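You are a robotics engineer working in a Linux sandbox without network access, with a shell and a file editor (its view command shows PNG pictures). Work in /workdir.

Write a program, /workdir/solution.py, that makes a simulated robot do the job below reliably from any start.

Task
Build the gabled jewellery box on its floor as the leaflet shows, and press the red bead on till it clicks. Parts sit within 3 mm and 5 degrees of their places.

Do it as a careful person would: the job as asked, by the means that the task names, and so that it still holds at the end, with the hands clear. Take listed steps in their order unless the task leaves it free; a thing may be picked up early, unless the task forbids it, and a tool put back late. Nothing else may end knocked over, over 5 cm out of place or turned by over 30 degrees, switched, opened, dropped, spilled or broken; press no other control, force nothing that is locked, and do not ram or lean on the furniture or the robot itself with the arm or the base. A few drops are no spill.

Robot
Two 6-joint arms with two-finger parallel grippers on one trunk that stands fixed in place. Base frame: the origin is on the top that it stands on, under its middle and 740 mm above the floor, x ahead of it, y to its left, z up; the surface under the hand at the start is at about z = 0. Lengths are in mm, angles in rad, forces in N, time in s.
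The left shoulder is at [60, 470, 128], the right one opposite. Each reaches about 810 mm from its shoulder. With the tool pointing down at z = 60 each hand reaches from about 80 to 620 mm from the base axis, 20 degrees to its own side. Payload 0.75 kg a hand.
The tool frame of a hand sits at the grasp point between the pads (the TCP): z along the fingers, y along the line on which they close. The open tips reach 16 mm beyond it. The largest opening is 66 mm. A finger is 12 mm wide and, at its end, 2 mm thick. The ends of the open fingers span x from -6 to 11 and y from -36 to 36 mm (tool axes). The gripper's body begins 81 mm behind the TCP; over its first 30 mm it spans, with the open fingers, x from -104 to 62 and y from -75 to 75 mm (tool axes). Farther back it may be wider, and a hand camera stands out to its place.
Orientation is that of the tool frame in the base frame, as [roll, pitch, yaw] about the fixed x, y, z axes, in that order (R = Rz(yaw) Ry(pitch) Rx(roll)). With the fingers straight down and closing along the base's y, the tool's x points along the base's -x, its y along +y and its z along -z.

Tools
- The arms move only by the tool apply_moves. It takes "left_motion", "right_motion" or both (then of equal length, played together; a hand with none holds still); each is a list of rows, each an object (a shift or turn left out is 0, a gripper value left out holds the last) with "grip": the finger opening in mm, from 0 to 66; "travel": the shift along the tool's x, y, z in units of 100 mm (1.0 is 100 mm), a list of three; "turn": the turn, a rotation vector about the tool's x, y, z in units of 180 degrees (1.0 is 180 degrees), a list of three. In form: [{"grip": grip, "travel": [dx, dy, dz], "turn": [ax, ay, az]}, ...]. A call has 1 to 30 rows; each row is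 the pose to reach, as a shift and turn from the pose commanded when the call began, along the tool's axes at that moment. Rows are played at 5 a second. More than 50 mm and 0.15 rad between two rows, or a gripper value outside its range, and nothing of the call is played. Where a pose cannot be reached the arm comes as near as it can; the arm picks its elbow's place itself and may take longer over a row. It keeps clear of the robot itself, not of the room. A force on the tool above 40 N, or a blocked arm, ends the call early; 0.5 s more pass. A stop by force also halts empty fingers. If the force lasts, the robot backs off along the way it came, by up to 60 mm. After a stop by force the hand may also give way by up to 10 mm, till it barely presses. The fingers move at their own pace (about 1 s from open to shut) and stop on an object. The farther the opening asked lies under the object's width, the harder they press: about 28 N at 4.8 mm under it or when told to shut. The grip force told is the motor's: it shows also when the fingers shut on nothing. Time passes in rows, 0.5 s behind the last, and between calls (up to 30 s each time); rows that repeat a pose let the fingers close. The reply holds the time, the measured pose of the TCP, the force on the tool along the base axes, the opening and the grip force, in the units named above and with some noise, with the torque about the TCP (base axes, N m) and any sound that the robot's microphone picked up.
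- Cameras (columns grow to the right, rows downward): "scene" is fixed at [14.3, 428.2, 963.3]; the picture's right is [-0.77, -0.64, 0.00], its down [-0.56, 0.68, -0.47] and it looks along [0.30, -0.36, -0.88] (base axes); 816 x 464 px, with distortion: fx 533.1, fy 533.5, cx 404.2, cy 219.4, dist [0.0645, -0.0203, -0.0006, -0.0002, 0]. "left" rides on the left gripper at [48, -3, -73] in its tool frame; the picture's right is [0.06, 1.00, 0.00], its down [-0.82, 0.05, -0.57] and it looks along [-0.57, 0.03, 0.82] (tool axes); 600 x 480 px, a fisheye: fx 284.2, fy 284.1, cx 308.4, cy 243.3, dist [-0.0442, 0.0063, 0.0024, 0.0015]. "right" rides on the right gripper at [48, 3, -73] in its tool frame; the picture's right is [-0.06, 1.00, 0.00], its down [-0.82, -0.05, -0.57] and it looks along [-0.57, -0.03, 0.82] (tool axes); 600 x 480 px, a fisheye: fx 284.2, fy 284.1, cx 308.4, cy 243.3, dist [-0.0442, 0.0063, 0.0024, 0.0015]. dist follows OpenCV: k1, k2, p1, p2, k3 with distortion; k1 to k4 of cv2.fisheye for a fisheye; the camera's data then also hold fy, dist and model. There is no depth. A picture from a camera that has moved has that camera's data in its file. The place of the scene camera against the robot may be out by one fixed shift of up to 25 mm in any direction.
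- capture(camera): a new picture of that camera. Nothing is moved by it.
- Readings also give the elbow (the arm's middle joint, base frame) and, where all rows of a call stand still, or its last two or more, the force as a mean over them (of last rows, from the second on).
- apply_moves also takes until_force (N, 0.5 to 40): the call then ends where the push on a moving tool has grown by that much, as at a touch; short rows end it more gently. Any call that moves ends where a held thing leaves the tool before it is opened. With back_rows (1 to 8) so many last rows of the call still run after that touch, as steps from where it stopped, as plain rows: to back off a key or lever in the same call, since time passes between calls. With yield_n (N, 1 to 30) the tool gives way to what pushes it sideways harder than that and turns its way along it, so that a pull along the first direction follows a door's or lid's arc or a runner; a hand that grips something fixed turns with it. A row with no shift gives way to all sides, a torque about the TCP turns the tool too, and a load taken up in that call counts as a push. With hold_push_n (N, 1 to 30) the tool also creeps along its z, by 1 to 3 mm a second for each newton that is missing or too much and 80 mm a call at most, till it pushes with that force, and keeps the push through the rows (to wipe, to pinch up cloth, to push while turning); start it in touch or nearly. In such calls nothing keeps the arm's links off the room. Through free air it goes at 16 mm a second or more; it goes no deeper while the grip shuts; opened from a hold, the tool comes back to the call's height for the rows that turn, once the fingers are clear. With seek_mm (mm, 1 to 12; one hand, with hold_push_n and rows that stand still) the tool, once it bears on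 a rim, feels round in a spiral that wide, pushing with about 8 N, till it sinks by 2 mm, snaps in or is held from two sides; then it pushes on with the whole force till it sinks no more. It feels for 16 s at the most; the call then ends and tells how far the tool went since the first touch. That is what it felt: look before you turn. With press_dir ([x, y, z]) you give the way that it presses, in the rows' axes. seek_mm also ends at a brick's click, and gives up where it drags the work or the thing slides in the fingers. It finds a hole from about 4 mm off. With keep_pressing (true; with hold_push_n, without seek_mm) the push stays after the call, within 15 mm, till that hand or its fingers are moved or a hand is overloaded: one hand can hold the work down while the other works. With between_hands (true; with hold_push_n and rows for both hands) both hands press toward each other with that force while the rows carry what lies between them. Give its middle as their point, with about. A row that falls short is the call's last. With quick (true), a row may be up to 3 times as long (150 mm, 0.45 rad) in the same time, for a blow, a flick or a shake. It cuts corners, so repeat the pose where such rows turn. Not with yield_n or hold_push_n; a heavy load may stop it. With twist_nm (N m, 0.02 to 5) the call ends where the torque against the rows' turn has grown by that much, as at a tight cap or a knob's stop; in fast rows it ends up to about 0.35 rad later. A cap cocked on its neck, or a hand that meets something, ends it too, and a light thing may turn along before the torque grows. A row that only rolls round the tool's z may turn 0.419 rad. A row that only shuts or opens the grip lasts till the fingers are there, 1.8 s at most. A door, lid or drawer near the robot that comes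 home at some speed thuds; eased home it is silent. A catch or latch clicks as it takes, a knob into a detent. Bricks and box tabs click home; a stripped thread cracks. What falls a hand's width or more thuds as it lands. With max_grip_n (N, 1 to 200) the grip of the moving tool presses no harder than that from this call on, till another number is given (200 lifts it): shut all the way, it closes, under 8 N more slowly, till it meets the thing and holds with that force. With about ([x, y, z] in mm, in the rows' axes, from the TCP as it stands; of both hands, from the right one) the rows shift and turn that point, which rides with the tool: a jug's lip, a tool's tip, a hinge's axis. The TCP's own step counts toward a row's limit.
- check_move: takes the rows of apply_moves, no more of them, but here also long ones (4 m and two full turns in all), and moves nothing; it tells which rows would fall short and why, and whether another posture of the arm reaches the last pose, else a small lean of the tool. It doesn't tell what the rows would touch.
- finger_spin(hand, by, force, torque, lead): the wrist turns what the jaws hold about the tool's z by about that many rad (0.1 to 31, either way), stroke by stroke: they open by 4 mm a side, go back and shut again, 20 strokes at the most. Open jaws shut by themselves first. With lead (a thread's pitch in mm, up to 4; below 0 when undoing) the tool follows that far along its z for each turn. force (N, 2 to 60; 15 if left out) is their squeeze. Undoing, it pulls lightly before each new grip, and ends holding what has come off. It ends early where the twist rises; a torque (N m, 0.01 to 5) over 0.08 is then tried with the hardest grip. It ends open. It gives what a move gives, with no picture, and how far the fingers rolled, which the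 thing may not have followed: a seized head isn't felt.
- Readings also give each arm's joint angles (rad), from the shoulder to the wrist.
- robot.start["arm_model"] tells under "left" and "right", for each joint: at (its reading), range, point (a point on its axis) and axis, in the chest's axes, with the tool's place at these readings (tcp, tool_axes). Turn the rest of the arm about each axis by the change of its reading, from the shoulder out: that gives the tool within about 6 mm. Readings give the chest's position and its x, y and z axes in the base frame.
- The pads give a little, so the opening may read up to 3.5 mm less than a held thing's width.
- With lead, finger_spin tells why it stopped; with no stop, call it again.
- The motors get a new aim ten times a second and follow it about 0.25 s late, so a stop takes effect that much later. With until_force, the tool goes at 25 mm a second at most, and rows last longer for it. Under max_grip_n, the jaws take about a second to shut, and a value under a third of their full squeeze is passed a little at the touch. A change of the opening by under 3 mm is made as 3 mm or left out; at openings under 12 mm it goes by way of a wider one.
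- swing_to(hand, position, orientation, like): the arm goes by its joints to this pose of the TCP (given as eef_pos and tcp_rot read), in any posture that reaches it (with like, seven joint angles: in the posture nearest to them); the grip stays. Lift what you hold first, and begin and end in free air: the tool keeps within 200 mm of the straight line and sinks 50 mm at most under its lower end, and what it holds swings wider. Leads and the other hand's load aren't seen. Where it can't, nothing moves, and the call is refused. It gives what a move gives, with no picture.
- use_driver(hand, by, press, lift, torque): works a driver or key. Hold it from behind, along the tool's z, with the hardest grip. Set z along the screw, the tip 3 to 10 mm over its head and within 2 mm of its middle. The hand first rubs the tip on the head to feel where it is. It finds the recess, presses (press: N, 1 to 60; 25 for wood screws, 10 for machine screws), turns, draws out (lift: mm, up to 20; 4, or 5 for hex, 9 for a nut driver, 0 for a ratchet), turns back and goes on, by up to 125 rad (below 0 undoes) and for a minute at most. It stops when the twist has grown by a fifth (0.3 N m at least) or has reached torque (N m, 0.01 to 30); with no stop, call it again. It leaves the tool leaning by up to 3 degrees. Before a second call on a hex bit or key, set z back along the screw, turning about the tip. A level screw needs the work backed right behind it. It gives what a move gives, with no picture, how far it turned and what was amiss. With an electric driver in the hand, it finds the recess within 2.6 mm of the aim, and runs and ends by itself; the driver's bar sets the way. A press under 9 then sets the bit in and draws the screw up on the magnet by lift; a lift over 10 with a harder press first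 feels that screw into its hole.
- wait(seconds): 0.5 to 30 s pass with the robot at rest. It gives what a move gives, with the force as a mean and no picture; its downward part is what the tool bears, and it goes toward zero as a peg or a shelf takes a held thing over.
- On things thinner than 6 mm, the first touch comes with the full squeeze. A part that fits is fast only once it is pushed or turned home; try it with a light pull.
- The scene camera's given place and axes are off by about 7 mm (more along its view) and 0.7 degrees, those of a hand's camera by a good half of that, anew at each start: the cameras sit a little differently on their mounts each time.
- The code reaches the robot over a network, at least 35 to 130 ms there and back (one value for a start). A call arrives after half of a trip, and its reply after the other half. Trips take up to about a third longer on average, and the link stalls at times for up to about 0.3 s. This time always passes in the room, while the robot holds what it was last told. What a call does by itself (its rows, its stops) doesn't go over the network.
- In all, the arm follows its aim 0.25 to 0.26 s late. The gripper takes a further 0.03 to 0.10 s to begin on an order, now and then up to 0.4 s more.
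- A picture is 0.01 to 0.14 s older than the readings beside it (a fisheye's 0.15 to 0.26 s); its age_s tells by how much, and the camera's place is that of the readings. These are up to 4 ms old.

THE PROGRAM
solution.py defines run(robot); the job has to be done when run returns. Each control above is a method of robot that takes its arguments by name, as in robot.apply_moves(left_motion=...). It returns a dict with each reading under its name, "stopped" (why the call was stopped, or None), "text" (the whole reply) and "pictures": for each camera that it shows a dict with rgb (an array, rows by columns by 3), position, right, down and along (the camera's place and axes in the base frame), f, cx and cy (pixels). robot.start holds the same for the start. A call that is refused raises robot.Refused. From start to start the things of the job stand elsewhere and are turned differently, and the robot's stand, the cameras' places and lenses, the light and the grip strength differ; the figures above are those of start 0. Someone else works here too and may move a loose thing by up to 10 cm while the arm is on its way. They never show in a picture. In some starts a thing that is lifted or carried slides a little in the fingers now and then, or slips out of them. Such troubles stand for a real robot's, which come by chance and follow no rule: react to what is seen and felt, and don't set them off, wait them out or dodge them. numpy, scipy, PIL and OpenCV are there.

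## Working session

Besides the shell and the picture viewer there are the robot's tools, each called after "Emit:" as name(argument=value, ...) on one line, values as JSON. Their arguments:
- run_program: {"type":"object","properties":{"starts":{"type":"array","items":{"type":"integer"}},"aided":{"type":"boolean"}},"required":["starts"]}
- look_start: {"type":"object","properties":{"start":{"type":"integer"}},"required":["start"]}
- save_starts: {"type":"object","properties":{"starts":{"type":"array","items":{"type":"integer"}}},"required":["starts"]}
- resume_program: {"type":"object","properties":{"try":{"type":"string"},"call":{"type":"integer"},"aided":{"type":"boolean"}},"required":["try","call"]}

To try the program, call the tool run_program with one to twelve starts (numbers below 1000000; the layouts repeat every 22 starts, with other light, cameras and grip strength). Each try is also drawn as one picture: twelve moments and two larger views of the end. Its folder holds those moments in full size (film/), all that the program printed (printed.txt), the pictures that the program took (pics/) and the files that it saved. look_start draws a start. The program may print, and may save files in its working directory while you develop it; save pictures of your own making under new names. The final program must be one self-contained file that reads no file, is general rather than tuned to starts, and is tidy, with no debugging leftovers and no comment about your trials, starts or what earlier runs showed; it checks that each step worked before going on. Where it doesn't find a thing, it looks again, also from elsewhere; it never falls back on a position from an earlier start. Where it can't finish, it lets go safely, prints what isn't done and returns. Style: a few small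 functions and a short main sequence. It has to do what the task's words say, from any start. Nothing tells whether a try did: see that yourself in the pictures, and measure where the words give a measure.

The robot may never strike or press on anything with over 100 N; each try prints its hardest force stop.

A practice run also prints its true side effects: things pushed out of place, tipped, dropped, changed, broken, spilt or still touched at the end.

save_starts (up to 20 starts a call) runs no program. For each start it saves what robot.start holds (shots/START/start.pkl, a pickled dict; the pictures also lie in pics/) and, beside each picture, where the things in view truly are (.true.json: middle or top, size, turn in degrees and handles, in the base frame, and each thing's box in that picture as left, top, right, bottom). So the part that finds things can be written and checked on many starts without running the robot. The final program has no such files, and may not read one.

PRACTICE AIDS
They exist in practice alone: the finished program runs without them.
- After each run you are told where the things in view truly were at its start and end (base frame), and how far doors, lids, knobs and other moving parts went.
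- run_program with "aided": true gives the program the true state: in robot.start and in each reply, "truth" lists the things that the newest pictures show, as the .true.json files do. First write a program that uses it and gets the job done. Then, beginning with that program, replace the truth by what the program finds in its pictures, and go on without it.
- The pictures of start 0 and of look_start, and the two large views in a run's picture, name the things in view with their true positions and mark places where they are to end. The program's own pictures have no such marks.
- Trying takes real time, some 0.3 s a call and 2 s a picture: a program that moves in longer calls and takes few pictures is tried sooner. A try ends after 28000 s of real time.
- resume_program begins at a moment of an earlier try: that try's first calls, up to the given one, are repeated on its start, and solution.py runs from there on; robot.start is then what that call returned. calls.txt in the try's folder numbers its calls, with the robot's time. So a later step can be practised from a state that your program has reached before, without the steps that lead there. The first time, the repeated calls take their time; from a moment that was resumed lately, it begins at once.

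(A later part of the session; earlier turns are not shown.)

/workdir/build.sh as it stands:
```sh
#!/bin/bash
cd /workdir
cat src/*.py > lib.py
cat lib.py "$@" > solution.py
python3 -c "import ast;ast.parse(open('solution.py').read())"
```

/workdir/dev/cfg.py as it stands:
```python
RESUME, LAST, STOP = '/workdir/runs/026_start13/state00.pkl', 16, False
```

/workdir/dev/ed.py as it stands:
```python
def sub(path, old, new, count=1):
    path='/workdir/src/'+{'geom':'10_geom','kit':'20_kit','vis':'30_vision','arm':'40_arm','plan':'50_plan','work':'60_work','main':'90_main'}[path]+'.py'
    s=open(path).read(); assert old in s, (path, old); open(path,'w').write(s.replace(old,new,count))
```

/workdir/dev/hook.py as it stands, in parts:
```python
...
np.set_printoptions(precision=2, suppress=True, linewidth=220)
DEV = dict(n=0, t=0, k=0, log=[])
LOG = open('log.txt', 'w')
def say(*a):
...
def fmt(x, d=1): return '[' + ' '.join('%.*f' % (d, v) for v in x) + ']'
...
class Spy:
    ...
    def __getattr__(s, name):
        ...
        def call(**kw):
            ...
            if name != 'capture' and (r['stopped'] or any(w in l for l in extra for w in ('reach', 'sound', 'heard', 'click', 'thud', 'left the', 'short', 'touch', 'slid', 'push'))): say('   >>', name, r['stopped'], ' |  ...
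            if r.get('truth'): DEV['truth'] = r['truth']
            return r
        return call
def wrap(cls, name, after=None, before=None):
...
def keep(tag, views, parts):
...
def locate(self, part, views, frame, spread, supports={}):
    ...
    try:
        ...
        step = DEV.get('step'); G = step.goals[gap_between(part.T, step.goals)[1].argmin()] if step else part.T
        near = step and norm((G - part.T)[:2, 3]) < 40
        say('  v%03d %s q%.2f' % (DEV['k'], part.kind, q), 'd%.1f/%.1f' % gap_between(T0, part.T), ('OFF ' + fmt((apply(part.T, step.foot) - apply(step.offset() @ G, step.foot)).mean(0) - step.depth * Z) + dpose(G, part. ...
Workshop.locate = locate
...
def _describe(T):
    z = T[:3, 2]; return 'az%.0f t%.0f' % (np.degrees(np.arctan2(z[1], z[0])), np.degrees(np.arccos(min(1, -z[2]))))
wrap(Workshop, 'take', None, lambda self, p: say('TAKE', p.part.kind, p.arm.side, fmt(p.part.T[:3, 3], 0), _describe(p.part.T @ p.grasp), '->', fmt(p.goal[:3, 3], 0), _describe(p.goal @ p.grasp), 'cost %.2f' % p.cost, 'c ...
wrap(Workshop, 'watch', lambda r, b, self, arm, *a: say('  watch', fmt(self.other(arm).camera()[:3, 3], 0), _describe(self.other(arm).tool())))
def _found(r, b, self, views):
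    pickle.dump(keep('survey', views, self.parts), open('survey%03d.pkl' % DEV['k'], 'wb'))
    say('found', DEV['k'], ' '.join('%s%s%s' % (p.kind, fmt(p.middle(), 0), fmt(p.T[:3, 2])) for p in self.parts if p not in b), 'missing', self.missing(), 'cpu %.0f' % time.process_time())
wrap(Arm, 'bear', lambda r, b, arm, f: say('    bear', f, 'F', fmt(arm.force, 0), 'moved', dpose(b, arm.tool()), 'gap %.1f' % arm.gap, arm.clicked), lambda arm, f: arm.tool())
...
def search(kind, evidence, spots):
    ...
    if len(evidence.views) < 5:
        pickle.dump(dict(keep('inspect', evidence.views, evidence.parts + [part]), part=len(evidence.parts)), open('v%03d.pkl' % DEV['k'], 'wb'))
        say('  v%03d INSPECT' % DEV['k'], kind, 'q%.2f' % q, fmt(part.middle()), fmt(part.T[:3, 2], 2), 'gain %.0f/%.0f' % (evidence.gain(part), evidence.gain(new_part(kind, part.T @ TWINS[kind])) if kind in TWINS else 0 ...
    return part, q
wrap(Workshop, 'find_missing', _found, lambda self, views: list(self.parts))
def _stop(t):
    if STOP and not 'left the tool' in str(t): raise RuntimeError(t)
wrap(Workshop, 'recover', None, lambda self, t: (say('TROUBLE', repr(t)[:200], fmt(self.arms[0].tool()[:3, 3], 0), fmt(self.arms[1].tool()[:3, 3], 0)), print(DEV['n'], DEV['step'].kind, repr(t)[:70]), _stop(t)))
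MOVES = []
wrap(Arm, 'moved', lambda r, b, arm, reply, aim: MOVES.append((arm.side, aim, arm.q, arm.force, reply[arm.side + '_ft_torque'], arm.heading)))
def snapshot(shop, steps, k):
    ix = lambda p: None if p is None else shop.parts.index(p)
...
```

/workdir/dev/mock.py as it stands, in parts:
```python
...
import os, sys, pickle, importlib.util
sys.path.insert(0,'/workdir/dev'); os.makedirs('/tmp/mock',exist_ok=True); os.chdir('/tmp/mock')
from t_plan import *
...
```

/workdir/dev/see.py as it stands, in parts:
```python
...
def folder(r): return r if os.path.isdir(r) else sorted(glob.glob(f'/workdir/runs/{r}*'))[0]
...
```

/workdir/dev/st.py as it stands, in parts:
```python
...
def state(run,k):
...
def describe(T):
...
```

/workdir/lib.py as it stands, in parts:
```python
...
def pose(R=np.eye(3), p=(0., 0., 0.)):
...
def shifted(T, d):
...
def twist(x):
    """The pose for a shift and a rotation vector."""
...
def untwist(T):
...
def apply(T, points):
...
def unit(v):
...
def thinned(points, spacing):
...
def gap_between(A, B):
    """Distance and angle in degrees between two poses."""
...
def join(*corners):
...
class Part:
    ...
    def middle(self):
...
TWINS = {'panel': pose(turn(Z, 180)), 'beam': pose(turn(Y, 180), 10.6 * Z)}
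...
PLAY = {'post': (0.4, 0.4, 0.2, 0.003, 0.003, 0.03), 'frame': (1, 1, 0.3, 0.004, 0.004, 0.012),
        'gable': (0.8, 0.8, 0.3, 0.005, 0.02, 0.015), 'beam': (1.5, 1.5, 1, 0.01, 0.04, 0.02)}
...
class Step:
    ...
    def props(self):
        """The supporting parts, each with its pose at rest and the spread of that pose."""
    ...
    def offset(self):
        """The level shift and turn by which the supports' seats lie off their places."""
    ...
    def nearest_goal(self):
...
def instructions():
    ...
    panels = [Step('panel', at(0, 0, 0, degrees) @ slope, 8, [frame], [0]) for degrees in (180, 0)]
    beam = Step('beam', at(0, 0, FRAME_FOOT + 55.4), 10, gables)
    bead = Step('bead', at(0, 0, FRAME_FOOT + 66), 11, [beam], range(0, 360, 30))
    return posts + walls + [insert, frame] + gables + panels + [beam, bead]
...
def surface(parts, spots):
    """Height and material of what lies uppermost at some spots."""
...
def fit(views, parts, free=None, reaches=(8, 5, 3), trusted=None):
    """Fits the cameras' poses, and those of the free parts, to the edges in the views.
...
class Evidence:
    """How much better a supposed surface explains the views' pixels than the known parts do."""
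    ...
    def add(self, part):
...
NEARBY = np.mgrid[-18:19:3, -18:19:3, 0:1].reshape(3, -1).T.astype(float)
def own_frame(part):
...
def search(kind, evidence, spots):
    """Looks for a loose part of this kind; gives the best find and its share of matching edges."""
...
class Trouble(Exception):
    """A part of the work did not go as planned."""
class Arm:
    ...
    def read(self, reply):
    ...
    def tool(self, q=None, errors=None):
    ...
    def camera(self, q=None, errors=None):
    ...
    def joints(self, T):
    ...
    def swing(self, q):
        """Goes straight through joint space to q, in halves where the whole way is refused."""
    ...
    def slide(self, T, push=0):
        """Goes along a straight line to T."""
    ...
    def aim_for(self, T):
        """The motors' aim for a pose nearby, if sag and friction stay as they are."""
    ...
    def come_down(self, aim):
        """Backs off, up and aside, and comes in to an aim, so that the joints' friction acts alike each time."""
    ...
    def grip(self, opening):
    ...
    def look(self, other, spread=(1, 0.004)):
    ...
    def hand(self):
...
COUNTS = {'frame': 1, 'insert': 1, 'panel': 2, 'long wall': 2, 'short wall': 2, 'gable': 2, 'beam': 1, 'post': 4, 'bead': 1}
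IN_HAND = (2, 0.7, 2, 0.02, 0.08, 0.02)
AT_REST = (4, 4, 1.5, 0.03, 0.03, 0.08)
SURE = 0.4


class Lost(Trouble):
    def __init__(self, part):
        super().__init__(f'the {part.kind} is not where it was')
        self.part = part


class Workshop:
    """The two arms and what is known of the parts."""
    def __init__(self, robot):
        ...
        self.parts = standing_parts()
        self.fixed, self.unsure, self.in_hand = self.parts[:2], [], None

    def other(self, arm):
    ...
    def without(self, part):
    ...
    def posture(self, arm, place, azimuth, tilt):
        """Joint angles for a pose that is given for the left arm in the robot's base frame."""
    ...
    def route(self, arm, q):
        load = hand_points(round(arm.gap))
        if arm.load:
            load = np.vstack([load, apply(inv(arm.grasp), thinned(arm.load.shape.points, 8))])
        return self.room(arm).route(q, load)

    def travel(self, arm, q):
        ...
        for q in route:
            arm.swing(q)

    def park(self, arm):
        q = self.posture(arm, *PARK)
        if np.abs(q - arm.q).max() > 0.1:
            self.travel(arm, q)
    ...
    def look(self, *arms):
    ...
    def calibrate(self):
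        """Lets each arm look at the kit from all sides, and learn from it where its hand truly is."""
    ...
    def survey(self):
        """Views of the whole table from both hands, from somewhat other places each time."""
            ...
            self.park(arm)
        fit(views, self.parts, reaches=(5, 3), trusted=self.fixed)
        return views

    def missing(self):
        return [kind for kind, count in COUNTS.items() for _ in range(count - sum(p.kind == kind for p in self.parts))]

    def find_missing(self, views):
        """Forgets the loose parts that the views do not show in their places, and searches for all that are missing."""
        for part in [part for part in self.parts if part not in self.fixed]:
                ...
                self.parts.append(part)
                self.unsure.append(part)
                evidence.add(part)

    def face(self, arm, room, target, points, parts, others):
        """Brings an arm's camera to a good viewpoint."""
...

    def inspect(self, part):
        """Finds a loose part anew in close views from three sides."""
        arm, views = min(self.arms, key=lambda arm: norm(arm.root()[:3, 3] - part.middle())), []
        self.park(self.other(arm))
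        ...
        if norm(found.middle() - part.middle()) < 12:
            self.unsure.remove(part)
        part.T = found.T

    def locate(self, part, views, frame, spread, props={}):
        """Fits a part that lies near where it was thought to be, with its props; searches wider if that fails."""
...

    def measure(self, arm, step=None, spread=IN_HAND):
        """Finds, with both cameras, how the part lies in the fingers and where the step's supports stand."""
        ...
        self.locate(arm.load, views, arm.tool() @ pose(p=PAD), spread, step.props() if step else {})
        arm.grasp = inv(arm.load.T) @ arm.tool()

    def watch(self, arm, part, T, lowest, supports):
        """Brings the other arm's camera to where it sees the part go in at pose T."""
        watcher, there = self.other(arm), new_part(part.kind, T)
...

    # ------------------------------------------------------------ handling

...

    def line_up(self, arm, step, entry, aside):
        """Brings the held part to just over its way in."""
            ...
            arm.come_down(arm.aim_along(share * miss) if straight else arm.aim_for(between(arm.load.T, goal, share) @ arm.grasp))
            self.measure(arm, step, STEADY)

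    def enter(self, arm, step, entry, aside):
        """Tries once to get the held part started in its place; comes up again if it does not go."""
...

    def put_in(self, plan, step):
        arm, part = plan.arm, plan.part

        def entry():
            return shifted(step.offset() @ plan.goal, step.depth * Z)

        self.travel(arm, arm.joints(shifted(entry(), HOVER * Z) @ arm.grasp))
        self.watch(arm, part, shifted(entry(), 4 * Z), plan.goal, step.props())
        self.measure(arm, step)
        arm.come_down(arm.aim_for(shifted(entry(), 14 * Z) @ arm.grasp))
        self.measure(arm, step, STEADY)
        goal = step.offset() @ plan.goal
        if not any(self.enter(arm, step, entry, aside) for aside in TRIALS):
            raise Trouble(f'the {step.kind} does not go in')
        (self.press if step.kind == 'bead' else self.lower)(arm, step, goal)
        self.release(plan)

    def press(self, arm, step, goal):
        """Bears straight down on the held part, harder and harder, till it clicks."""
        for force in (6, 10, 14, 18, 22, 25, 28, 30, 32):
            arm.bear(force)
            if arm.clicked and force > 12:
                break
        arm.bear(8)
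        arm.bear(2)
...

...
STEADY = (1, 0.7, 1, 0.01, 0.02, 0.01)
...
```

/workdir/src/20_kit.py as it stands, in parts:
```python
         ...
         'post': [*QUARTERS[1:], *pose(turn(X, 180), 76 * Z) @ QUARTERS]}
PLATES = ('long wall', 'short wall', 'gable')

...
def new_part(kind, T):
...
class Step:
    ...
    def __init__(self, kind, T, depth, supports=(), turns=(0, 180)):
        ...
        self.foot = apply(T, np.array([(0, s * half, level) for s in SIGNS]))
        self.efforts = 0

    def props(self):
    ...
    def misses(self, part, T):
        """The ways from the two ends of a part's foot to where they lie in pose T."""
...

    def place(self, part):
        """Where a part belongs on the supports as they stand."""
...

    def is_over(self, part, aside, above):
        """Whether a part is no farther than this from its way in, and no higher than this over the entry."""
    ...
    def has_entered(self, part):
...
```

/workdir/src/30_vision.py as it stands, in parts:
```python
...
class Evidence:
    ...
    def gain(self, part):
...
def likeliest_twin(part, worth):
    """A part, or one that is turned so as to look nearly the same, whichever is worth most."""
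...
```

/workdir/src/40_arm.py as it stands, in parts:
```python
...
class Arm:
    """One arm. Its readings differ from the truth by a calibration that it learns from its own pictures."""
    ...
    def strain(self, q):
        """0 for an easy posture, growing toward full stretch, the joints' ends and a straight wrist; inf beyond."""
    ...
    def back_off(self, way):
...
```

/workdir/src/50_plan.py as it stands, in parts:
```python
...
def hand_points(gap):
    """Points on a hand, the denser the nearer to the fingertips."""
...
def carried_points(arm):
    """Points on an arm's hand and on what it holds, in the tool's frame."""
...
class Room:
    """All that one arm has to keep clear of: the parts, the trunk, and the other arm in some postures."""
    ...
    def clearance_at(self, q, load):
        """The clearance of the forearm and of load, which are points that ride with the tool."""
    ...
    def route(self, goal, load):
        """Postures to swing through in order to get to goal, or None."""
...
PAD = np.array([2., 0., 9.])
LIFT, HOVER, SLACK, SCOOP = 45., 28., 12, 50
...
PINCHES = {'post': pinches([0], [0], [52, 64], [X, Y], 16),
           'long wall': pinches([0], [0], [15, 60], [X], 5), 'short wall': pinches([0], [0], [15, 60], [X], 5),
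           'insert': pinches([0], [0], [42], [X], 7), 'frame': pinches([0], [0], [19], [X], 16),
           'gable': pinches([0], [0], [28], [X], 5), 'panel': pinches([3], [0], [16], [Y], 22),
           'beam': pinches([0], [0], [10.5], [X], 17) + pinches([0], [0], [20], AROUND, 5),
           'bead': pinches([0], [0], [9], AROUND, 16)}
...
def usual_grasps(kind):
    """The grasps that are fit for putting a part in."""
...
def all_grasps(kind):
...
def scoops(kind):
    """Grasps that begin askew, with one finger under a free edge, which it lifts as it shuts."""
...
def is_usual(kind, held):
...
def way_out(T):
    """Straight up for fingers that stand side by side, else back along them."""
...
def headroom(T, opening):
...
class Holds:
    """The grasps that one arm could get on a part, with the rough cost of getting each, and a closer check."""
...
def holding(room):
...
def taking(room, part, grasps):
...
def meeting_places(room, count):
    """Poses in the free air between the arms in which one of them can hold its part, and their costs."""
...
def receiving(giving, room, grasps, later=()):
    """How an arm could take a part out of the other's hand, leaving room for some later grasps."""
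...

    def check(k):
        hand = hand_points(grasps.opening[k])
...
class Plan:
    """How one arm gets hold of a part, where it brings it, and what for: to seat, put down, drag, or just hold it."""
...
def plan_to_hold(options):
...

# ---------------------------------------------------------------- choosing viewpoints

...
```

```bash
cd /workdir && cat > /tmp/edit1.py <<'EOF'
import sys; sys.path.insert(0,'/workdir/dev')
from ed import sub
sub('kit','FRAME_FOOT + 55.4), 10, gables)','FRAME_FOOT + 55.9), 9.5, gables)')
sub('kit','FRAME_FOOT + 66), 11, [beam]','FRAME_FOOT + 67.5), 9.5, [beam]')
sub('kit','''        self.efforts = 0
''','''        self.efforts = self.misfits = 0
''')
s=open('/workdir/src/50_plan.py').read()
a=s.index('# ---------------------------------------------------------------- choosing viewpoints')
s=s[:a]+'''def plans_from_rest(rooms, part, step):
    """Plans for a part that lies somewhere, from the plainest to the most roundabout; each may be None."""
    options, rise = [taking(room, part, usual_grasps(part.kind)) for room in rooms], step.depth + HOVER
    yield direct_plan(options, step.goals_for(part), rise)
    yield part.kind in STEADY and plan_by_way_of_table(options, rooms, step.goals, rise)
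    yield plan_to_rescue(rooms, part)
    yield part.kind in PLATES and plan_to_drag(rooms, part)


def plans_from_hand(own, other, step):
    """Plans for the part that the first room's arm holds, in the same order."""
    arm, usual, rise = own.arm, usual_grasps(step.kind), step.depth + HOVER
    if step.has_entered(arm.load):
        yield Plan(holding(own), 0, step.nearest_goal(arm.load.T), 0, 'seat')
    if is_usual(step.kind, arm.grasp) and arm.setbacks < 3:
        yield direct_plan([holding(own)], step.goals, rise)
    if step.kind in STEADY:
        yield plan_by_way_of_table([holding(own)], [own, other], step.goals, rise)
    yield direct_plan([receiving(own, other, usual)], step.goals, rise)
    last = direct_plan([Holds(own, arm.load, usual)], step.goals, rise)
    if last:
        yield plan_to_hold([receiving(own, other, all_grasps(step.kind), [last.grasp.held])])
    yield plan_to_hold([receiving(own, other, all_grasps(step.kind))])


'''+s[a:]
open('/workdir/src/50_plan.py','w').write(s)
sub('kit','''PLATES = (''','''STEADY = ('insert', 'frame', 'panel', 'beam', 'bead')
PLATES = (''')
sub('kit','''    def place(self, part):''','''    def goals_for(self, part):
        return self.nearest_goal(part.T)[None] if self.has_entered(part) else self.goals

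    def place(self, part):''')

s=open('/workdir/src/60_work.py').read()
a=s.index('    # ------------------------------------------------------------ handling')
b=s.index('    def line_up(')
c=s.index('    def put_in(')
d=s.index('    def press(')
e=s.index('    def check(')
handling='''    def examine(self, arm, step):
        """Finds anew how a part lies in the fingers, with the other hand's camera brought near."""
        part, watcher = arm.load, self.other(arm)
        self.park(watcher)
        watcher.grip(66)
        if not step.is_over(part, 4, 0):
            places = meeting_places(self.room(arm), 40)[0]
            self.travel(arm, arm.joints(places[0] @ arm.grasp))
        self.face(watcher, self.room(watcher), part.middle(), thinned(part.points(), 10), self.parts + arm.hand(), [arm.camera()[:3, 3]])
        views = self.measure(arm, spread=LOOSELY_HELD)
        part.T = likeliest_twin(part, Evidence(views, self.without(part)).gain).T
        arm.grasp = inv(part.T) @ arm.tool()
        self.unsure.discard(part)

    # ------------------------------------------------------------ handling

    def reach_for(self, plan):
        """Brings the open fingers to a part, after a look whether that still lies where it did; gives the way back."""
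        arm, part, grasp = plan.arm, plan.part, plan.grasp
        planned = part.T
        way = -(planned @ grasp.start)[:3, 2] if self.holder() else way_out(planned @ grasp.start)
        arm.grip(grasp.opening)
        self.travel(arm, arm.joints(shifted(planned @ grasp.start, LIFT * way)))
        self.locate(part, self.look(arm), own_frame(part), IN_AIR if self.holder() else AT_REST)
        if np.greater(gap_between(planned, part.T), 8).any():
            raise Trouble(f'the {part.kind} has moved')
        T = part.T @ grasp.start
        arm.slide(shifted(T, 14 * way))
        arm.slide(T, -3 * Z * (plan.purpose == 'drag' or headroom(T, grasp.opening) < 2))
        if gap_between(arm.tool(), T)[0] > 6:
            arm.back_off(LIFT * way)
            raise Lost(part)
        return way

    def take(self, plan, step):
        """Takes a part from where it lies, or out of the other hand."""
        arm, part, grasp, giver = plan.arm, plan.part, plan.grasp, self.holder()
        self.park(arm if giver else self.other(arm))
        if giver:
            self.travel(giver, giver.joints(plan.meeting @ giver.grasp))
        way, askew = self.reach_for(plan), grasp.opening == SCOOP
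        arm.grip(0)
        if not max(grasp.width - 4.5, EMPTY) < arm.gap < grasp.width + 2 + 12 * askew:
            arm.grip(grasp.opening)
            arm.back_off(LIFT * way)
            raise Lost(part)
        x = untwist(inv(part.T @ grasp.start @ pose(p=PAD)) @ arm.tool() @ pose(p=PAD)) * [1, 0, 1, 0, 1, 0]
        arm.load, arm.grasp = part, grasp.held @ pose(p=PAD) @ twist(x) @ pose(p=-PAD)
        arm.opening, arm.setbacks = grasp.width + SLACK, 0
        if giver:
            giver.load = None
            giver.grip(giver.opening)
            giver.back_off(-LIFT * giver.tool()[:3, 2])
        elif not step.has_entered(part):
            arm.back_off((LIFT + 30 * askew) * Z)

    def drag(self, plan):
        """Slides a lying plate under two fingertips."""
        arm, part = plan.arm, plan.part
        self.park(self.other(arm))
        self.reach_for(plan)
        self.unsure.add(part)
        start, part.T = part.T, plan.goal
        arm.slide(plan.goal @ plan.grasp.held, 3 * unit((plan.goal @ plan.grasp.held - start @ plan.grasp.held)[:3, 3]) - 4 * Z)
        arm.slide(arm.tool())
        arm.back_off(LIFT * Z)

    def release(self, arm):
        part, arm.load = arm.load, None
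        part.T = arm.tool() @ inv(arm.grasp)
        self.unsure.add(part)
        arm.grip(arm.opening)
        arm.back_off(LIFT * way_out(arm.tool()))

    def put_down(self, plan):
        arm, part = plan.arm, plan.part
        self.park(self.other(arm))
        self.travel(arm, arm.joints(shifted(plan.goal @ arm.grasp, LIFT * Z)))
        with contextlib.suppress(Lost):
            self.measure(arm)
        arm.slide(shifted(plan.goal @ arm.grasp, 12 * Z))
        arm.slide(shifted(plan.goal @ arm.grasp, -1 * Z))
        self.release(arm)
        with contextlib.suppress(Lost):
            self.locate(part, self.look(arm), own_frame(part), AT_REST)
            self.unsure.discard(part)

    def put_aside(self, arm):
        """Puts the held part down where there is room, or else on what lies under it."""
        room = self.room(arm)
        plan = direct_plan([holding(room)], resting_places(arm.load, room), purpose='put down')
        if plan:
            return self.put_down(plan)
        points = apply(arm.tool(), carried_points(arm))
        arm.back_off(min((surface(self.without(arm.load), points)[0] - points[:, 2]).max() + 2, 0) * Z)
        self.release(arm)

    # ------------------------------------------------------------ putting in

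'''
put_in='''    def put_in(self, plan, step):
        arm, part = plan.arm, plan.part

        def entry():
            return shifted(step.offset() @ plan.goal, step.depth * Z)

        self.park(self.other(arm))
        entered, arm.clicked = step.has_entered(part), False
        if not entered:
            self.travel(arm, arm.joints(shifted(entry(), HOVER * Z) @ arm.grasp))
        self.watch(arm, part, part.T if entered else shifted(entry(), 4 * Z), plan.goal, step.props())
        self.measure(arm, step)
        if not entered:
            arm.come_down(arm.aim_for(shifted(entry(), 14 * Z) @ arm.grasp))
            self.measure(arm, step, HELD_STILL)
        goal = step.place(part)
        if not entered and not any(self.enter(arm, step, entry, aside) for aside in TRIALS):
            raise Trouble(f'the {step.kind} does not go in')
        (self.press if step.kind == 'bead' else self.lower)(arm, step, goal)
        self.release(arm)
        with contextlib.suppress(Lost):
            self.check(step, part, self.look(arm, self.other(arm)))

'''
tail='''    def check(self, step, part, views):
        """Takes a step as done if the views show its part seated, and a bead only once it has clicked."""
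        goal = step.place(part)
        part.T = shifted(goal, max(part.T[2, 3] - goal[2, 3] - 3, 0) * Z)
        self.locate(part, views, own_frame(part), (2, 2, 3, 0.03, 0.03, 0.05), step.props())
        distance, degrees = gap_between(part.T, step.place(part))
        unheard = step.kind == 'bead' and step.misfits < 4 and not any(arm.clicked for arm in self.arms)
        if unheard or max(distance / 2.4, degrees / 4) > 1 + step.misfits / 20:
            step.misfits += 1
            return
        if step.kind in PLAY:
            part.T = goal
            fit(views, self.parts, {part: (goal, np.array(PLAY[step.kind]) * [2, 2, 1, 1, 1, 1])}, (5, 3), self.fixed)
        step.part, step.seat = part, part.T
        self.fixed.append(part)
        self.unsure.discard(part)

    # ------------------------------------------------------------ what to do next

    def plan(self, step, parts):
        """The plainest and easiest plan for one of a step's parts, or for the one that is held."""
        arms = sorted(self.arms, key=lambda arm: arm is not self.holder())
        rooms = {part: [Room(arm, self.without(part)) for arm in arms] for part in parts}
        for plans in zip(*[plans_from_hand(*rooms[part], step) if self.holder() else plans_from_rest(rooms[part], part, step)
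                           for part in parts]):
            if any(plans):
                return min(filter(None, plans), key=lambda plan: plan.cost)
        raise Lost(parts[0], 'is out of reach')

    def carry_out(self, plan, step):
        if plan.purpose == 'drag':
            return self.drag(plan)
        if not plan.arm.load:
            self.take(plan, step)
        if plan.purpose == 'hold' or (plan.part in self.strays and step.kind in TWINS):
            self.unsure.add(plan.part)
            self.strays.discard(plan.part)
        elif plan.purpose == 'seat':
            self.put_in(plan, step)
        else:
            self.put_down(plan)

    def make_sure(self, part, step):
        """Has a close look at a part whose pose is in doubt."""
        if self.holder():
            self.examine(self.holder(), step)
        elif step.is_over(part, 6, 5):
            self.check(step, part, self.views_of(part))
            self.unsure.discard(part)
        else:
            self.inspect(part)

    def work_on(self, step):
        """Does the next thing that a step needs. A part that lies within the box comes before its like."""
        arm = self.holder()
        parts = [arm.load] if arm else [part for part in self.parts if part.kind == step.kind and part not in self.fixed]
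        parts = [part for part in parts if (np.abs(part.points()[:, :2]) < (60, 100)).all(1).any()] or parts
        doubtful = [part for part in parts if part in self.unsure]
        if arm and arm.setbacks > 5:
            self.put_aside(arm)
        elif doubtful:
            self.make_sure(doubtful[0], step)
        elif not arm and step.kind in self.missing():
            self.find_missing(self.survey())
        else:
            self.carry_out(self.plan(step, parts), step)

    def recover(self, trouble, step):
        """Notes what a trouble has put in doubt, and gets the hands clear."""
        arm = self.holder()
        if arm:
            arm.grip(0)
            arm.load.T, arm.setbacks = arm.tool() @ inv(arm.grasp), arm.setbacks + 1
            self.unsure.add(arm.load)
            if arm.gap < EMPTY:
                self.dropped(arm, step)
        elif isinstance(trouble, Lost) and trouble.part in self.unsure:
            self.parts.remove(trouble.part)
        elif isinstance(trouble, Lost):
            self.unsure.add(trouble.part)
        for arm in self.arms:
            inside = arm.load and step.has_entered(arm.load)
            if not inside and self.room(arm).clearance_at(arm.q, carried_points(arm)) < 15:
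                with contextlib.suppress(Trouble):
                    arm.back_off(HOVER * (Z if arm.load else way_out(arm.tool())))

    def dropped(self, arm, step):
        """A part that has left the fingers is looked for in its place if it was over that, else everywhere."""
        part, arm.load = arm.load, None
        if step.is_over(part, 6, 5):
            part.T = step.place(part)
        else:
            self.parts.remove(part)

    def clear_away(self):
        """Lets go of what is still held, and takes both hands away from the box."""
        with contextlib.suppress(Trouble):
            if self.holder():
                self.put_aside(self.holder())
        for arm in self.arms * 2:
            with contextlib.suppress(Trouble):
                self.park(arm)
'''
s=s[:a].rstrip()+'\n\n'+handling+s[b:c]+put_in+s[d:e]+tail
s=s.replace('step, STEADY)','step, HELD_STILL)')
open('/workdir/src/60_work.py','w').write('\n\n'+s)
sub('work','''IN_HAND = (2, 0.7, 2, 0.02, 0.08, 0.02)
AT_REST = (4, 4, 1.5, 0.03, 0.03, 0.08)
SURE = 0.4
''','''HELD_STILL = (1, 0.7, 1, 0.01, 0.02, 0.01)
HELD = (2, 0.7, 2, 0.02, 0.08, 0.02)
LOOSELY_HELD = (4, 1, 4, 0.03, 0.15, 0.03)
IN_AIR = (3, 3, 3, 0.04, 0.04, 0.04)
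AT_REST = (4, 4, 1.5, 0.03, 0.03, 0.08)
TRIALS = (0, 0, 0.7, -0.7, 0, 1.3, -1.3, 0.7, -0.7, 0, 2, -2)
SURE, EMPTY = 0.4, 1.5
''')
sub('work','spread=IN_HAND','spread=HELD')
sub('work','''    def __init__(self, part):
        super().__init__(f'the {part.kind} is not where it was')''','''    """A part is not where it was thought to be."""

    def __init__(self, part, what='is not where it was'):
        super().__init__(f'the {part.kind} {what}')''')
sub('work','''        self.fixed, self.unsure, self.in_hand = self.parts[:2], [], None
''','''        self.fixed, self.unsure, self.strays = self.parts[:2], set(), set()

    def holder(self):
        return next((arm for arm in self.arms if arm.load), None)
''')
sub('work','''        load = hand_points(round(arm.gap))
        if arm.load:
            load = np.vstack([load, apply(inv(arm.grasp), thinned(arm.load.shape.points, 8))])
        return self.room(arm).route(q, load)
''','''        return self.room(arm).route(q, carried_points(arm))
''')
sub('work','''            arm.swing(q)

    def park''','''            arm.swing(q)
        if arm.load:
            arm.load.T = arm.tool() @ inv(arm.grasp)

    def park''')
sub('work','''                self.unsure.append(part)
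''','''                self.unsure.add(part)
                if kind not in STEADY or part.T[2, 2] < 0.9:
                    self.strays.add(part)
''')
sub('work','''    def inspect(self, part):
        """Finds a loose part anew in close views from three sides."""
''','''    def views_of(self, part):
        """Close views of a part from three sides."""
''')
sub('work','''        fit(views, self.parts, reaches=(5, 3), trusted=self.fixed)
        found, quality = search(part.kind, Evidence(views, self.without(part)), NEARBY + part.middle() * [1, 1, 0])
''','''        fit(views, self.parts, reaches=(5, 3), trusted=self.fixed)
        return views

    def inspect(self, part):
        """Finds a loose part anew from near by."""
        evidence = Evidence(self.views_of(part), self.without(part))
        found, quality = search(part.kind, evidence, NEARBY + part.middle() * [1, 1, 0])
''')
sub('work','self.unsure.remove(part)','self.unsure.discard(part)')
sub('work','''        arm.grasp = inv(arm.load.T) @ arm.tool()

    def watch''','''        arm.grasp = inv(arm.load.T) @ arm.tool()
        return views

    def watch''')
open('/workdir/src/90_main.py','w').write('''

# ---------------------------------------------------------------- the job

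EFFORTS = 45


def build(shop, steps):
    """Works on the first step that is not done, till all are or one has had all its efforts."""
    while undone := [step for step in steps if step.part not in shop.fixed]:
        step = undone[0]
        step.efforts += 1
        if step.efforts > EFFORTS:
            raise Trouble(f'the {step.kind} could not be put in')
        try:
            shop.work_on(step)
        except Trouble as trouble:
            print(f'{step.kind}: {trouble}')
            shop.recover(trouble, step)


def run(robot):
    shop, steps = Workshop(robot), instructions()
    try:
        shop.find_missing(shop.calibrate())
        build(shop, steps)
    except Trouble as trouble:
        print(f'Giving up: {trouble}')
    shop.clear_away()
    undone = [step.kind for step in steps if step.part not in shop.fixed]
    print(f'Not done: {", ".join(undone)}.' if undone else 'The box is built and its bead is pressed on.')
''')
EOF
python3 /tmp/edit1.py
./build.sh && python3 -c "import lib" && wc -l lib.py
```

```text
1935 lib.py
```

```bash
cd /workdir/dev && python3 - <<'EOF'
from ed import sub
sub('work','''        unheard = step.kind == 'bead' and step.misfits < 4 and not any(arm.clicked for arm in self.arms)
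        if unheard or max(distance / 2.4, degrees / 4) > 1 + step.misfits / 20:
            step.misfits += 1
            return
        if step.kind in PLAY:
            part.T = goal
            fit(views, self.parts, {part: (goal, np.array(PLAY[step.kind]) * [2, 2, 1, 1, 1, 1])}, (5, 3), self.fixed)
        step.part''','''        if max(distance / 2.4, degrees / 4) > 1 + step.misfits / 20 or (step.kind == 'bead' and step.misfits < 4):
            step.misfits += 1
            return
        if step.kind in PLAY:
            part.T = goal
            fit(views, self.parts, {part: (goal, np.array(PLAY[step.kind]) * [2, 2, 1, 1, 1, 1])}, (5, 3), self.fixed)
        self.tick_off(step, part)

    def tick_off(self, step, part):
        step.part''')
sub('work','''and a bead only once it has clicked."""''','''but a bead that has not clicked only after more tries."""''')
sub('work','''        self.release(arm)
        with contextlib.suppress(Lost):
            self.check(''','''        self.release(arm)
        if step.kind == 'bead' and arm.clicked:
            return self.tick_off(step, part)
        with contextlib.suppress(Lost):
            self.check(''')
sub('work','''step.kind in self.missing():
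            self.find''','''step.kind in self.missing() and (step.searches < 3 or not parts):
            step.searches += 1
            self.find''')
sub('kit','self.efforts = self.misfits = 0','self.efforts = self.searches = self.misfits = 0')
EOF
cd /workdir; grep -h -B3 -A1 "left the" runs/0[23]*/log.txt | cut -c1-170 | head -50
```

```text
 679   768     grip l 0 gap 21.0 moved [0.3 0.5 -0.8][0.1 -0.1 -0.1]
 680   769     slide l miss [0.8 1.5 1.3][0.3 0.1 -0.4] F [-1 0 -5] gap 21.0
 683   776     slide l miss [-0.1 -2.0 5.2][-0.2 -0.1 -0.3] F [-1 1 14] gap 19.0
 684   777    >> apply_moves stopped in row 2 (left hand): the held thing left the tool; the commanded pose is now the measured one left joints allow a turn about the too
 684   777 TROUBLE Trouble('stopped in row 2 (left hand): the held thing left the tool; the commanded pose is now the measured one') [-2 220 53] [-89 -415 270]
 687   781     grip l 66 gap 65.5 moved [1.3 -1.7 1.3][-0.4 -0.3 -0.2]
--
  52   106     slide l miss [-0.2 -0.1 -0.1][-0.2 0.1 0.4] F [0 2 3] gap 27.9
  53   107     grip l 0 gap 15.2 moved [-0.4 -0.5 -1.1][-0.0 0.0 -0.1]
  54   108     slide l miss [-0.3 0.3 1.0][0.2 -0.4 -0.2] F [-0 0 -4] gap 15.2
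  56   112    >> swing_to stopped (left hand): the held thing left the tool; the commanded pose is now the measured one heard: thud | stopped (left hand): the held thing 
  56   112 TROUBLE Trouble('stopped (left hand): the held thing left the tool; the commanded pose is now the measured one') [92 199 215] [-89 -408 273]
  57   112     grip l 0 gap 0.0 moved [-6.2 3.6 -1.0][0.1 0.4 -0.2]
--
 755  1028     slide l miss [1.7 1.8 0.4][0.3 -0.3 0.4] F [2 0 3] gap 27.9
 756  1029     grip l 0 gap 15.2 moved [-0.0 0.0 -0.9][-0.0 0.2 -0.1]
 757  1030     slide l miss [-1.2 0.9 -0.9][0.3 0.0 0.1] F [0 0 -5] gap 15.2
 758  1032    >> swing_to stopped (left hand): the held thing left the tool; the commanded pose is now the measured one heard: thud | stopped (left hand): the held thing 
 758  1032 TROUBLE Trouble('stopped (left hand): the held thing left the tool; the commanded pose is now the measured one') [71 248 188] [-91 -409 268]
 759  1032     grip l 0 gap 0.0 moved [-0.1 -0.3 -0.0][-0.2 0.1 0.1]
--
 423   530     slide r miss [-0.5 0.3 -0.7][-0.0 0.1 -0.2] F [1 0 3] gap 17.2
 424   532     grip r 0 gap 4.2 moved [-0.1 -0.3 -0.6][-0.2 -0.1 0.3]
 425   533     slide r miss [-1.3 0.4 0.0][0.2 0.1 -0.3] F [-1 0 -4] gap 4.2
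 426   535    >> swing_to stopped (right hand): the held thing left the tool; the commanded pose is now the measured one stopped (right hand): the held thing left the too
 426   535 TROUBLE Trouble('stopped (right hand): the held thing left the tool; the commanded pose is now the measured one') [-90 554 268] [-15 -142 187]
 427   536     grip r 0 gap 0.0 moved [-0.6 -1.3 -0.2][-0.2 0.0 -0.2]
```

```bash
cd /workdir && python3 - <<'EOF'
s=open('dev/hook.py').read()
s=s.replace("            if r.get('truth'): DEV['truth'] = r['truth']\n","            if r.get('truth'): DEV['truth'] = r['truth']; TRUTH.append((DEV['n'], r['truth']))\n")
s=s.replace("DEV = dict(n=0, t=0, k=0, log=[])","DEV = dict(n=0, t=0, k=0, log=[]); TRUTH = []")
s=s.replace("""fmt((apply(part.T, step.foot) - apply(step.offset() @ G, step.foot)).mean(0) - step.depth * Z)""","""fmt(-step.misses(part, step.offset() @ G).mean(0) - step.depth * Z)""")
s=s.replace("near = step and norm((G - part.T)[:2, 3]) < 40","near = step and step.kind == part.kind and norm((G - part.T)[:2, 3]) < 40")
a=s.index("wrap(Workshop, 'take'"); b=s.index("wrap(Workshop, 'watch'")
s=s[:a]+'''def _plan(self, p, step):
    g = p.grasp
    say('PLAN', p.purpose, p.part.kind, p.arm.side, 'from', 'hand' if p.arm.load else 'OTHER' if self.holder() else fmt(p.part.middle(), 0) + ' ' + _describe(p.part.T @ g.start), 'pad', fmt(apply(g.held, PAD[None])[0], 0), 'SCOOP %.0f' % gap_between(g.start, g.held)[1] if g.opening == SCOOP else '',
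        '' if p.goal is None else '-> ' + fmt(new_part(p.part.kind, p.goal).middle(), 0) + ' ' + _describe(p.goal @ g.held), 'cost %.2f' % p.cost, 'cpu %.0f' % time.process_time())
wrap(Workshop, 'carry_out', None, _plan)
wrap(Workshop, 'examine', lambda r, b, self, arm, step: say('EXAMINED pad', fmt(apply(arm.grasp, PAD[None])[0], 0), 'change %.1f/%.1f' % gap_between(b @ pose(p=PAD), arm.grasp @ pose(p=PAD))), lambda self, arm, step: arm.grasp)
'''+s[b:]
s=s.replace("""    pickle.dump(keep('survey', views, self.parts), open(""","""    pickle.dump(dict(keep('survey', views, self.parts), truth=TRUTH[-14:], fixed=[self.parts.index(p) for p in self.fixed], before=[(p.kind, p.T) for p in b]), open(""")
s=s.replace("""part=len(evidence.parts)), open""","""part=len(evidence.parts), truth=TRUTH[-3:]), open""")
s=s.replace("""'gain %.0f/%.0f' % (evidence.gain(part), evidence.gain(new_part(kind, part.T @ TWINS[kind])) if kind in TWINS else 0)""","""'gain', fmt([evidence.gain(new_part(kind, part.T @ T)) for T in [pose(), *TWINS.get(kind, ())]], 0)""")
s=s.replace("""fmt(part.middle()), fmt(part.T[:3, 2], 2), 'gain'""","""fmt(part.middle()), 'up', fmt(part.T[2, :3], 2), 'gain'""")
s=s.replace("fmt(p.middle(), 0), fmt(p.T[:3, 2]))","fmt(p.middle(), 0), fmt(p.T[2, :3]))")
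a=s.index("def _stop(t):"); b=s.index("MOVES = []")
s=s[:a]+'''def _stop(t):
    if STOP and not 'left the tool' in str(t): raise RuntimeError(t)
wrap(Workshop, 'recover', None, lambda self, t, step: (say('TROUBLE', repr(t)[:100], ' <- '.join(f.name for f in traceback.extract_tb(t.__traceback__)[::-1] if f.name not in ('g', 'build', 'work_on')), fmt(self.arms[0].tool()[:3, 3], 0), fmt(self.arms[1].tool()[:3, 3], 0)), _stop(t)))
'''+s[b:]
a=s.index("def snapshot(")
s=s[:a]+'''def snapshot(shop, steps, k, name=None):
    ix = lambda p: None if p not in shop.parts else shop.parts.index(p)
    pickle.dump(dict(n=DEV['n'], k=k, parts=[(p.kind, p.T) for p in shop.parts], fixed=[ix(p) for p in shop.fixed], steps=[ix(s.part) for s in steps], seats=[s.seat for s in steps], unsure=[ix(p) for p in shop.unsure if p in shop.parts],
                     arms=[{a: ix(v) if a == 'load' else v for a, v in arm.__dict__.items() if a != 'robot'} for arm in shop.arms]), open(name or 'state%02d.pkl' % k, 'wb'))
    if not name: say('STEP', k, steps[k].kind if k < len(steps) else 'end')
def restore(robot, path):
    s = pickle.load(open(path, 'rb')); shop = Workshop.__new__(Workshop); shop.arms = []
    shop.parts = [new_part(*p) for p in s['parts']]; shop.fixed = [shop.parts[i] for i in s['fixed']]; shop.strays = set()
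    shop.unsure = {shop.parts[i] for i in s['unsure']} if 'unsure' in s else {p for p in shop.parts if p not in shop.fixed and p.kind in ('insert', 'panel', 'beam', 'bead')}
    for d in s['arms']:
        arm = Arm.__new__(Arm); arm.__dict__.update(dict(clicked=False, pushing=False, opening=66, setbacks=0, bias=0), **d); arm.robot = robot; arm.mirror = np.array([-arm.sign, 1, 1, -arm.sign, 1, -arm.sign]); shop.arms.append(arm)
        arm.load = None if arm.load is None else shop.parts[arm.load]
    steps = instructions()
    for step, i in zip(steps, s['steps']): step.part = None if i is None else shop.parts[i]
    for k, step in enumerate(steps): step.seat = s['seats'][k] if 'seats' in s else step.part and step.part.T
    DEV['n'] = s['n']
    return shop, steps
class Enough(Exception): pass
def _work(self, step):
    k = DEV['steps'].index(step)
    if k >= LAST: snapshot(self, DEV['steps'], k); raise Enough
    if DEV.get('step') is not step: snapshot(self, DEV['steps'], k); DEV['step'] = step
    elif step.efforts > 3: snapshot(self, DEV['steps'], k, 'act%04d.pkl' % DEV['n'])
    if step.efforts > MOST: raise Enough
wrap(Workshop, 'work_on', None, _work)
wrap(Workshop, 'calibrate', lambda views, b, self: say('calibrated', ['%.2f' % v.match for v in views], 'cpu %.0f' % time.process_time()))
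_build, _run = build, run
def build(shop, steps):
    DEV['steps'] = steps; _build(shop, steps); snapshot(shop, steps, len(steps))
def failed(e): say(' <- '.join('%s:%d' % (f.name, f.lineno) for f in traceback.extract_tb(e.__traceback__)[::-1]), repr(e)); print('FAILED', DEV['n'], repr(e))
def run(robot):
    robot = Spy(robot)
    try:
        if RESUME: build(*restore(robot, RESUME))
        else: _run(robot)
        print('calls', DEV['n'], DEV['t'])
    except Exception as e: failed(e)
'''
open('dev/hook.py','w').write(s)
open('dev/cfg.py','w').write("RESUME, LAST, STOP, MOST = None, 16, False, 25\n")
open('dev/x_drop.py','w').write('''
# ---- practice: let parts fall on their way, then recover them up to the hover
class Ready(Exception): pass
def drop_on_way(shop, plan, step, rng):
    arm = plan.arm; home = DEV['home']; hover = shifted(plan.goal, (step.depth + HOVER) * Z)
    qs = np.linspace(arm.joints(home @ arm.grasp), arm.joints(hover @ arm.grasp), 21)
    for _ in range(30):
        q = qs[rng.integers(3, 17)]; q = arm.joints(shifted(arm.tool(q), rng.uniform((-25, -25, 10), (25, 25, 50))))
        if arm.strain(q) < np.inf and shop.room(arm).clearance_at(q, carried_points(arm)) > 15 and shop.route(arm, q): break
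    shop.travel(arm, q); say('DROP at', fmt(arm.load.middle(), 0)); arm.grip(40); raise Trouble('left the tool (practice)')
def run(robot):
    robot = Spy(robot); rng = np.random.default_rng(SEED + int(abs(robot.start['right_eef_pos'][0]) * 10))
    try:
        if RESUME: shop, steps = restore(robot, RESUME)
        else: shop, steps = Workshop(robot), instructions(); shop.find_missing(shop.calibrate())
        DEV['steps'] = steps
        for k, drops in DROPS:
            step = steps[k]; step.supports = (); state = dict(left=drops); step.efforts = step.searches = 0; DEV['home'] = None
            keep_parts = [p for p in shop.parts if p.kind == step.kind and p not in shop.fixed]
            def carry_out(plan, step):
                if DEV['home'] is None: DEV['home'] = shifted(plan.part.T, 60 * Z); DEV['place'] = plan.part.T; DEV['others'] = [p for p in keep_parts if p is not plan.part]; shop.fixed += DEV['others']
                Workshop.carry_out(shop, plan, step)
            def put_in(plan, step):
                shop.park(shop.other(plan.arm))
                if state['left'] < drops: say('RECOVERED', step.kind, 'efforts', step.efforts); print('ok', step.kind, step.efforts, end='; ')
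                if state['left'] == 0: raise Ready
                state['left'] -= 1; step.efforts = step.searches = 0; drop_on_way(shop, plan, step, rng)
            shop.put_in, shop.carry_out = put_in, carry_out
            try: _build(shop, [step])
            except Ready: pass
            except (Enough, Trouble) as e: say('GAVE UP', step.kind); print('gave up', step.kind, end='; ')
            if shop.holder():
                arm = shop.holder(); part = arm.load
                try: shop.travel(arm, shop.posture(arm, (-60, 720, 160), 100, 0))
                except Trouble as t: say(t)
                arm.grip(40); arm.load = None; shop.parts.remove(part); shop.park(arm)
            if DEV['home'] is not None:
                for p in DEV['others']: shop.fixed.remove(p)
            COUNTS[step.kind] = sum(p.kind == step.kind for p in shop.parts)
    except Exception as e: failed(e)
''')
EOF
cat > dev/t15.py <<'EOF'
from st import *
import importlib.util
def shop_of(run,k,name=None):
    s = pickle.load(open(folder(run)+'/'+(name or 'state%02d.pkl'%k), 'rb')); shop = Workshop.__new__(Workshop); shop.arms = []
    shop.parts = [new_part(*p) for p in s['parts']]; shop.fixed = [shop.parts[i] for i in s['fixed']]; shop.unsure=set(); shop.strays=set()
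    for d in s['arms']:
        arm = Arm.__new__(Arm); arm.__dict__.update(dict(opening=66,setbacks=0),**d); shop.arms.append(arm); arm.load=None if arm.load is None else shop.parts[arm.load]
    steps = instructions()
    for j,(step, i) in enumerate(zip(steps, s['steps'])):
        step.part = None if i is None else shop.parts[i]; step.seat = s['seats'][j] if 'seats' in s else step.part and step.part.T
    return shop,steps
def show(p,shop):
    g=p.grasp
    return f"{p.purpose} {p.arm.side} from {'hand' if p.arm.load else 'OTHER' if shop.holder() else describe(p.part.T@g.start)} pad {apply(g.held,PAD[None])[0].round()} {'SCOOP %.0f'%gap_between(g.start,g.held)[1] if g.opening==SCOOP else ''} "+('' if p.goal is None else f"-> {new_part(p.part.kind,p.goal).middle().round()} {describe(p.goal@g.held)}")+f" c{p.cost:.2f}"
if __name__=='__main__':
    for kind in PINCHES:
        t=time.time(); print(kind,len(usual_grasps(kind)),len(all_grasps(kind)),len(scoops(kind)),'%.1fs'%(time.time()-t))
    for k in range(16):
        shop,steps=shop_of(sys.argv[1],k); step=steps[k]; t=time.time()
        parts=[p for p in shop.parts if p.kind==step.kind and p not in shop.fixed]
        p=shop.plan(step,parts); t=time.time()-t
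        can=[direct_plan([Holds(Room(a,shop.without(p.part)),p.part,usual_grasps(step.kind))],step.goals,step.depth+HOVER) for a in shop.arms]
        print(k,step.kind,show(p,shop),'%.1fs'%t,['%.1f'%c.cost if c else '-' for c in can])
EOF
./build.sh dev/cfg.py dev/hook.py; cd dev; export OMP_NUM_THREADS=1; python3 t15.py 030_start5; grep TAKE ../runs/030_start5/log.txt | cut -c12-
```

```text
post 576 1008 1120 1.4s
long wall 288 1152 2400 1.1s
short wall 288 864 1936 0.8s
insert 66 220 412 0.4s
frame 58 154 268 0.6s
gable 144 630 2048 0.9s
panel 62 639 1943 0.7s
beam 328 884 3016 1.4s
bead 864 864 0 0.4s
0 post seat left from az-90 t60 v pad [ 0.  0. 52.]  -> [ 41. -80.  64.] az-90 t60 v c0.10 0.2s ['0.1', '0.0']
1 post seat left from az0 t45 v pad [ 0.  0. 52.]  -> [-41. -80.  64.] az-90 t45 v c0.02 0.2s ['0.0', '0.0']
2 post seat left from az-90 t50 v pad [ 0.  0. 64.]  -> [41. 80. 64.] az-0 t50 v c0.00 0.1s ['0.0', '0.0']
3 post seat left from az90 t20 v pad [ 0.  0. 52.]  -> [-41.  80.  64.] az-90 t20 v c0.00 0.0s ['0.0', '0.0']
4 long wall seat right from az-90 t25 v pad [ 0.  0. 60.]  -> [41.  0. 66.] az90 t25 v c0.00 0.2s ['0.2', '0.0']
5 long wall seat right from az-90 t10 v pad [ 0.  0. 60.]  -> [-41.   0.  66.] az90 t10 v c0.00 0.1s ['0.0', '0.1']
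6 short wall seat right from az-90 t15 v pad [ 0.  0. 60.]  -> [ 0. 80. 66.] az-0 t15 v c1.03 0.6s ['0.6', '1.0']
7 short wall seat right from az-90 t25 v pad [ 0.  0. 60.]  -> [  0. -80.  66.] az-0 t25 v c1.59 0.3s ['-', '0.0']
8 insert seat right from az28 t5 v pad [ 0.  0. 42.]  -> [ 0.  0. 54.] az90 t5 v c0.10 0.1s ['1.2', '0.1']
9 frame seat left from az-90 t40 v pad [ 0.  0. 19.]  -> [  0.   0. 116.] az-90 t40 v c0.00 0.0s ['0.0', '0.0']
10 gable seat right from az90 t70 v pad [ 0.  0. 28.]  -> [  0.  62. 138.] az-0 t70 v c0.71 0.6s ['0.7', '0.7']
11 gable seat right from az0 t0 v pad [ 0.  0. 28.]  -> [  0. -62. 138.] az0 t0 v c0.41 0.4s ['-', '0.4']
12 panel put down left from az-180 t9 v pad [ 3.  0. 16.]  -> [-30. 225.  24.] az30 t10 v c0.31 0.9s ['-', '0.0']
13 panel seat left from az-11 t12 v pad [ 3.  0. 16.]  -> [-34.   0. 143.] az0 t50 v c0.58 0.1s ['0.6', '0.0']
14 beam seat right from az-28 t10 v pad [ 0.  0. 10.]  -> [  0.   0. 170.] az90 t10 v c0.83 0.1s ['0.2', '0.2']
15 bead seat left from az-99 t50 v pad [0. 0. 9.]  -> [  0.   0. 179.] az-90 t50 v c1.10 0.3s ['0.3', '0.3']
TAKE post left [-79 382 24] az-90 t60 -> [41 -80 28] az-90 t60 cost 0.10 cpu 120
TAKE post left [-21 382 24] az0 t45 -> [-41 -80 28] az-90 t45 cost 0.02 cpu 125
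TAKE post left [37 382 24] az-90 t50 -> [41 80 28] az-0 t50 cost 0.00 cpu 132
TAKE post left [95 382 24] az90 t10 -> [-41 80 28] az-90 t10 cost 0.00 cpu 137
TAKE long wall right [-75 -205 12] az90 t35 -> [41 0 28] az90 t35 cost 0.00 cpu 143
TAKE long wall right [-133 -205 12] az90 t20 -> [-41 0 28] az90 t20 cost 0.00 cpu 151
TAKE short wall right [-75 -352 12] az-90 t15 -> [0 80 28] az-0 t15 cost 1.03 cpu 159
TAKE short wall right [-133 -352 12] az-90 t25 -> [0 -80 28] az-0 t25 cost 1.59 cpu 171
TAKE insert right [55 -211 12] az29 t5 -> [0 0 28] az90 t5 cost 0.10 cpu 191
TAKE frame left [73 240 12] az-90 t40 -> [0 0 104] az-90 t40 cost 0.00 cpu 215
TAKE gable right [70 -352 19] az90 t70 -> [0 62 112] az-0 t70 cost 0.71 cpu 226
TAKE gable right [70 -360 19] az90 t70 -> [0 62 112] az-0 t70 cost 0.71 cpu 228
TAKE gable right [-5 -352 19] az0 t0 -> [0 -62 112] az0 t0 cost 0.41 cpu 242
TAKE gable right [-5 -352 19] az0 t0 -> [0 -62 112] az0 t0 cost 0.41 cpu 243
TAKE gable right [-5 -352 19] az0 t0 -> [0 -62 112] az0 t0 cost 0.41 cpu 245
TAKE panel left [-36 240 12] az-180 t10 -> [-30 225 12] az30 t10 cost 0.32 cpu 276
TAKE panel right [-29 224 12] az30 t55 -> [25 -0 134] az-0 t10 cost 0.25 cpu 278
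TAKE panel left [-185 282 10] az-11 t12 -> [-25 0 134] az0 t50 cost 0.58 cpu 291
TAKE beam right [-153 64 13] az151 t10 -> [0 0 159] az90 t10 cost 0.94 cpu 314
TAKE bead left [-120 409 14] az-116 t45 -> [0 0 170] az-90 t45 cost 1.32 cpu 331
```

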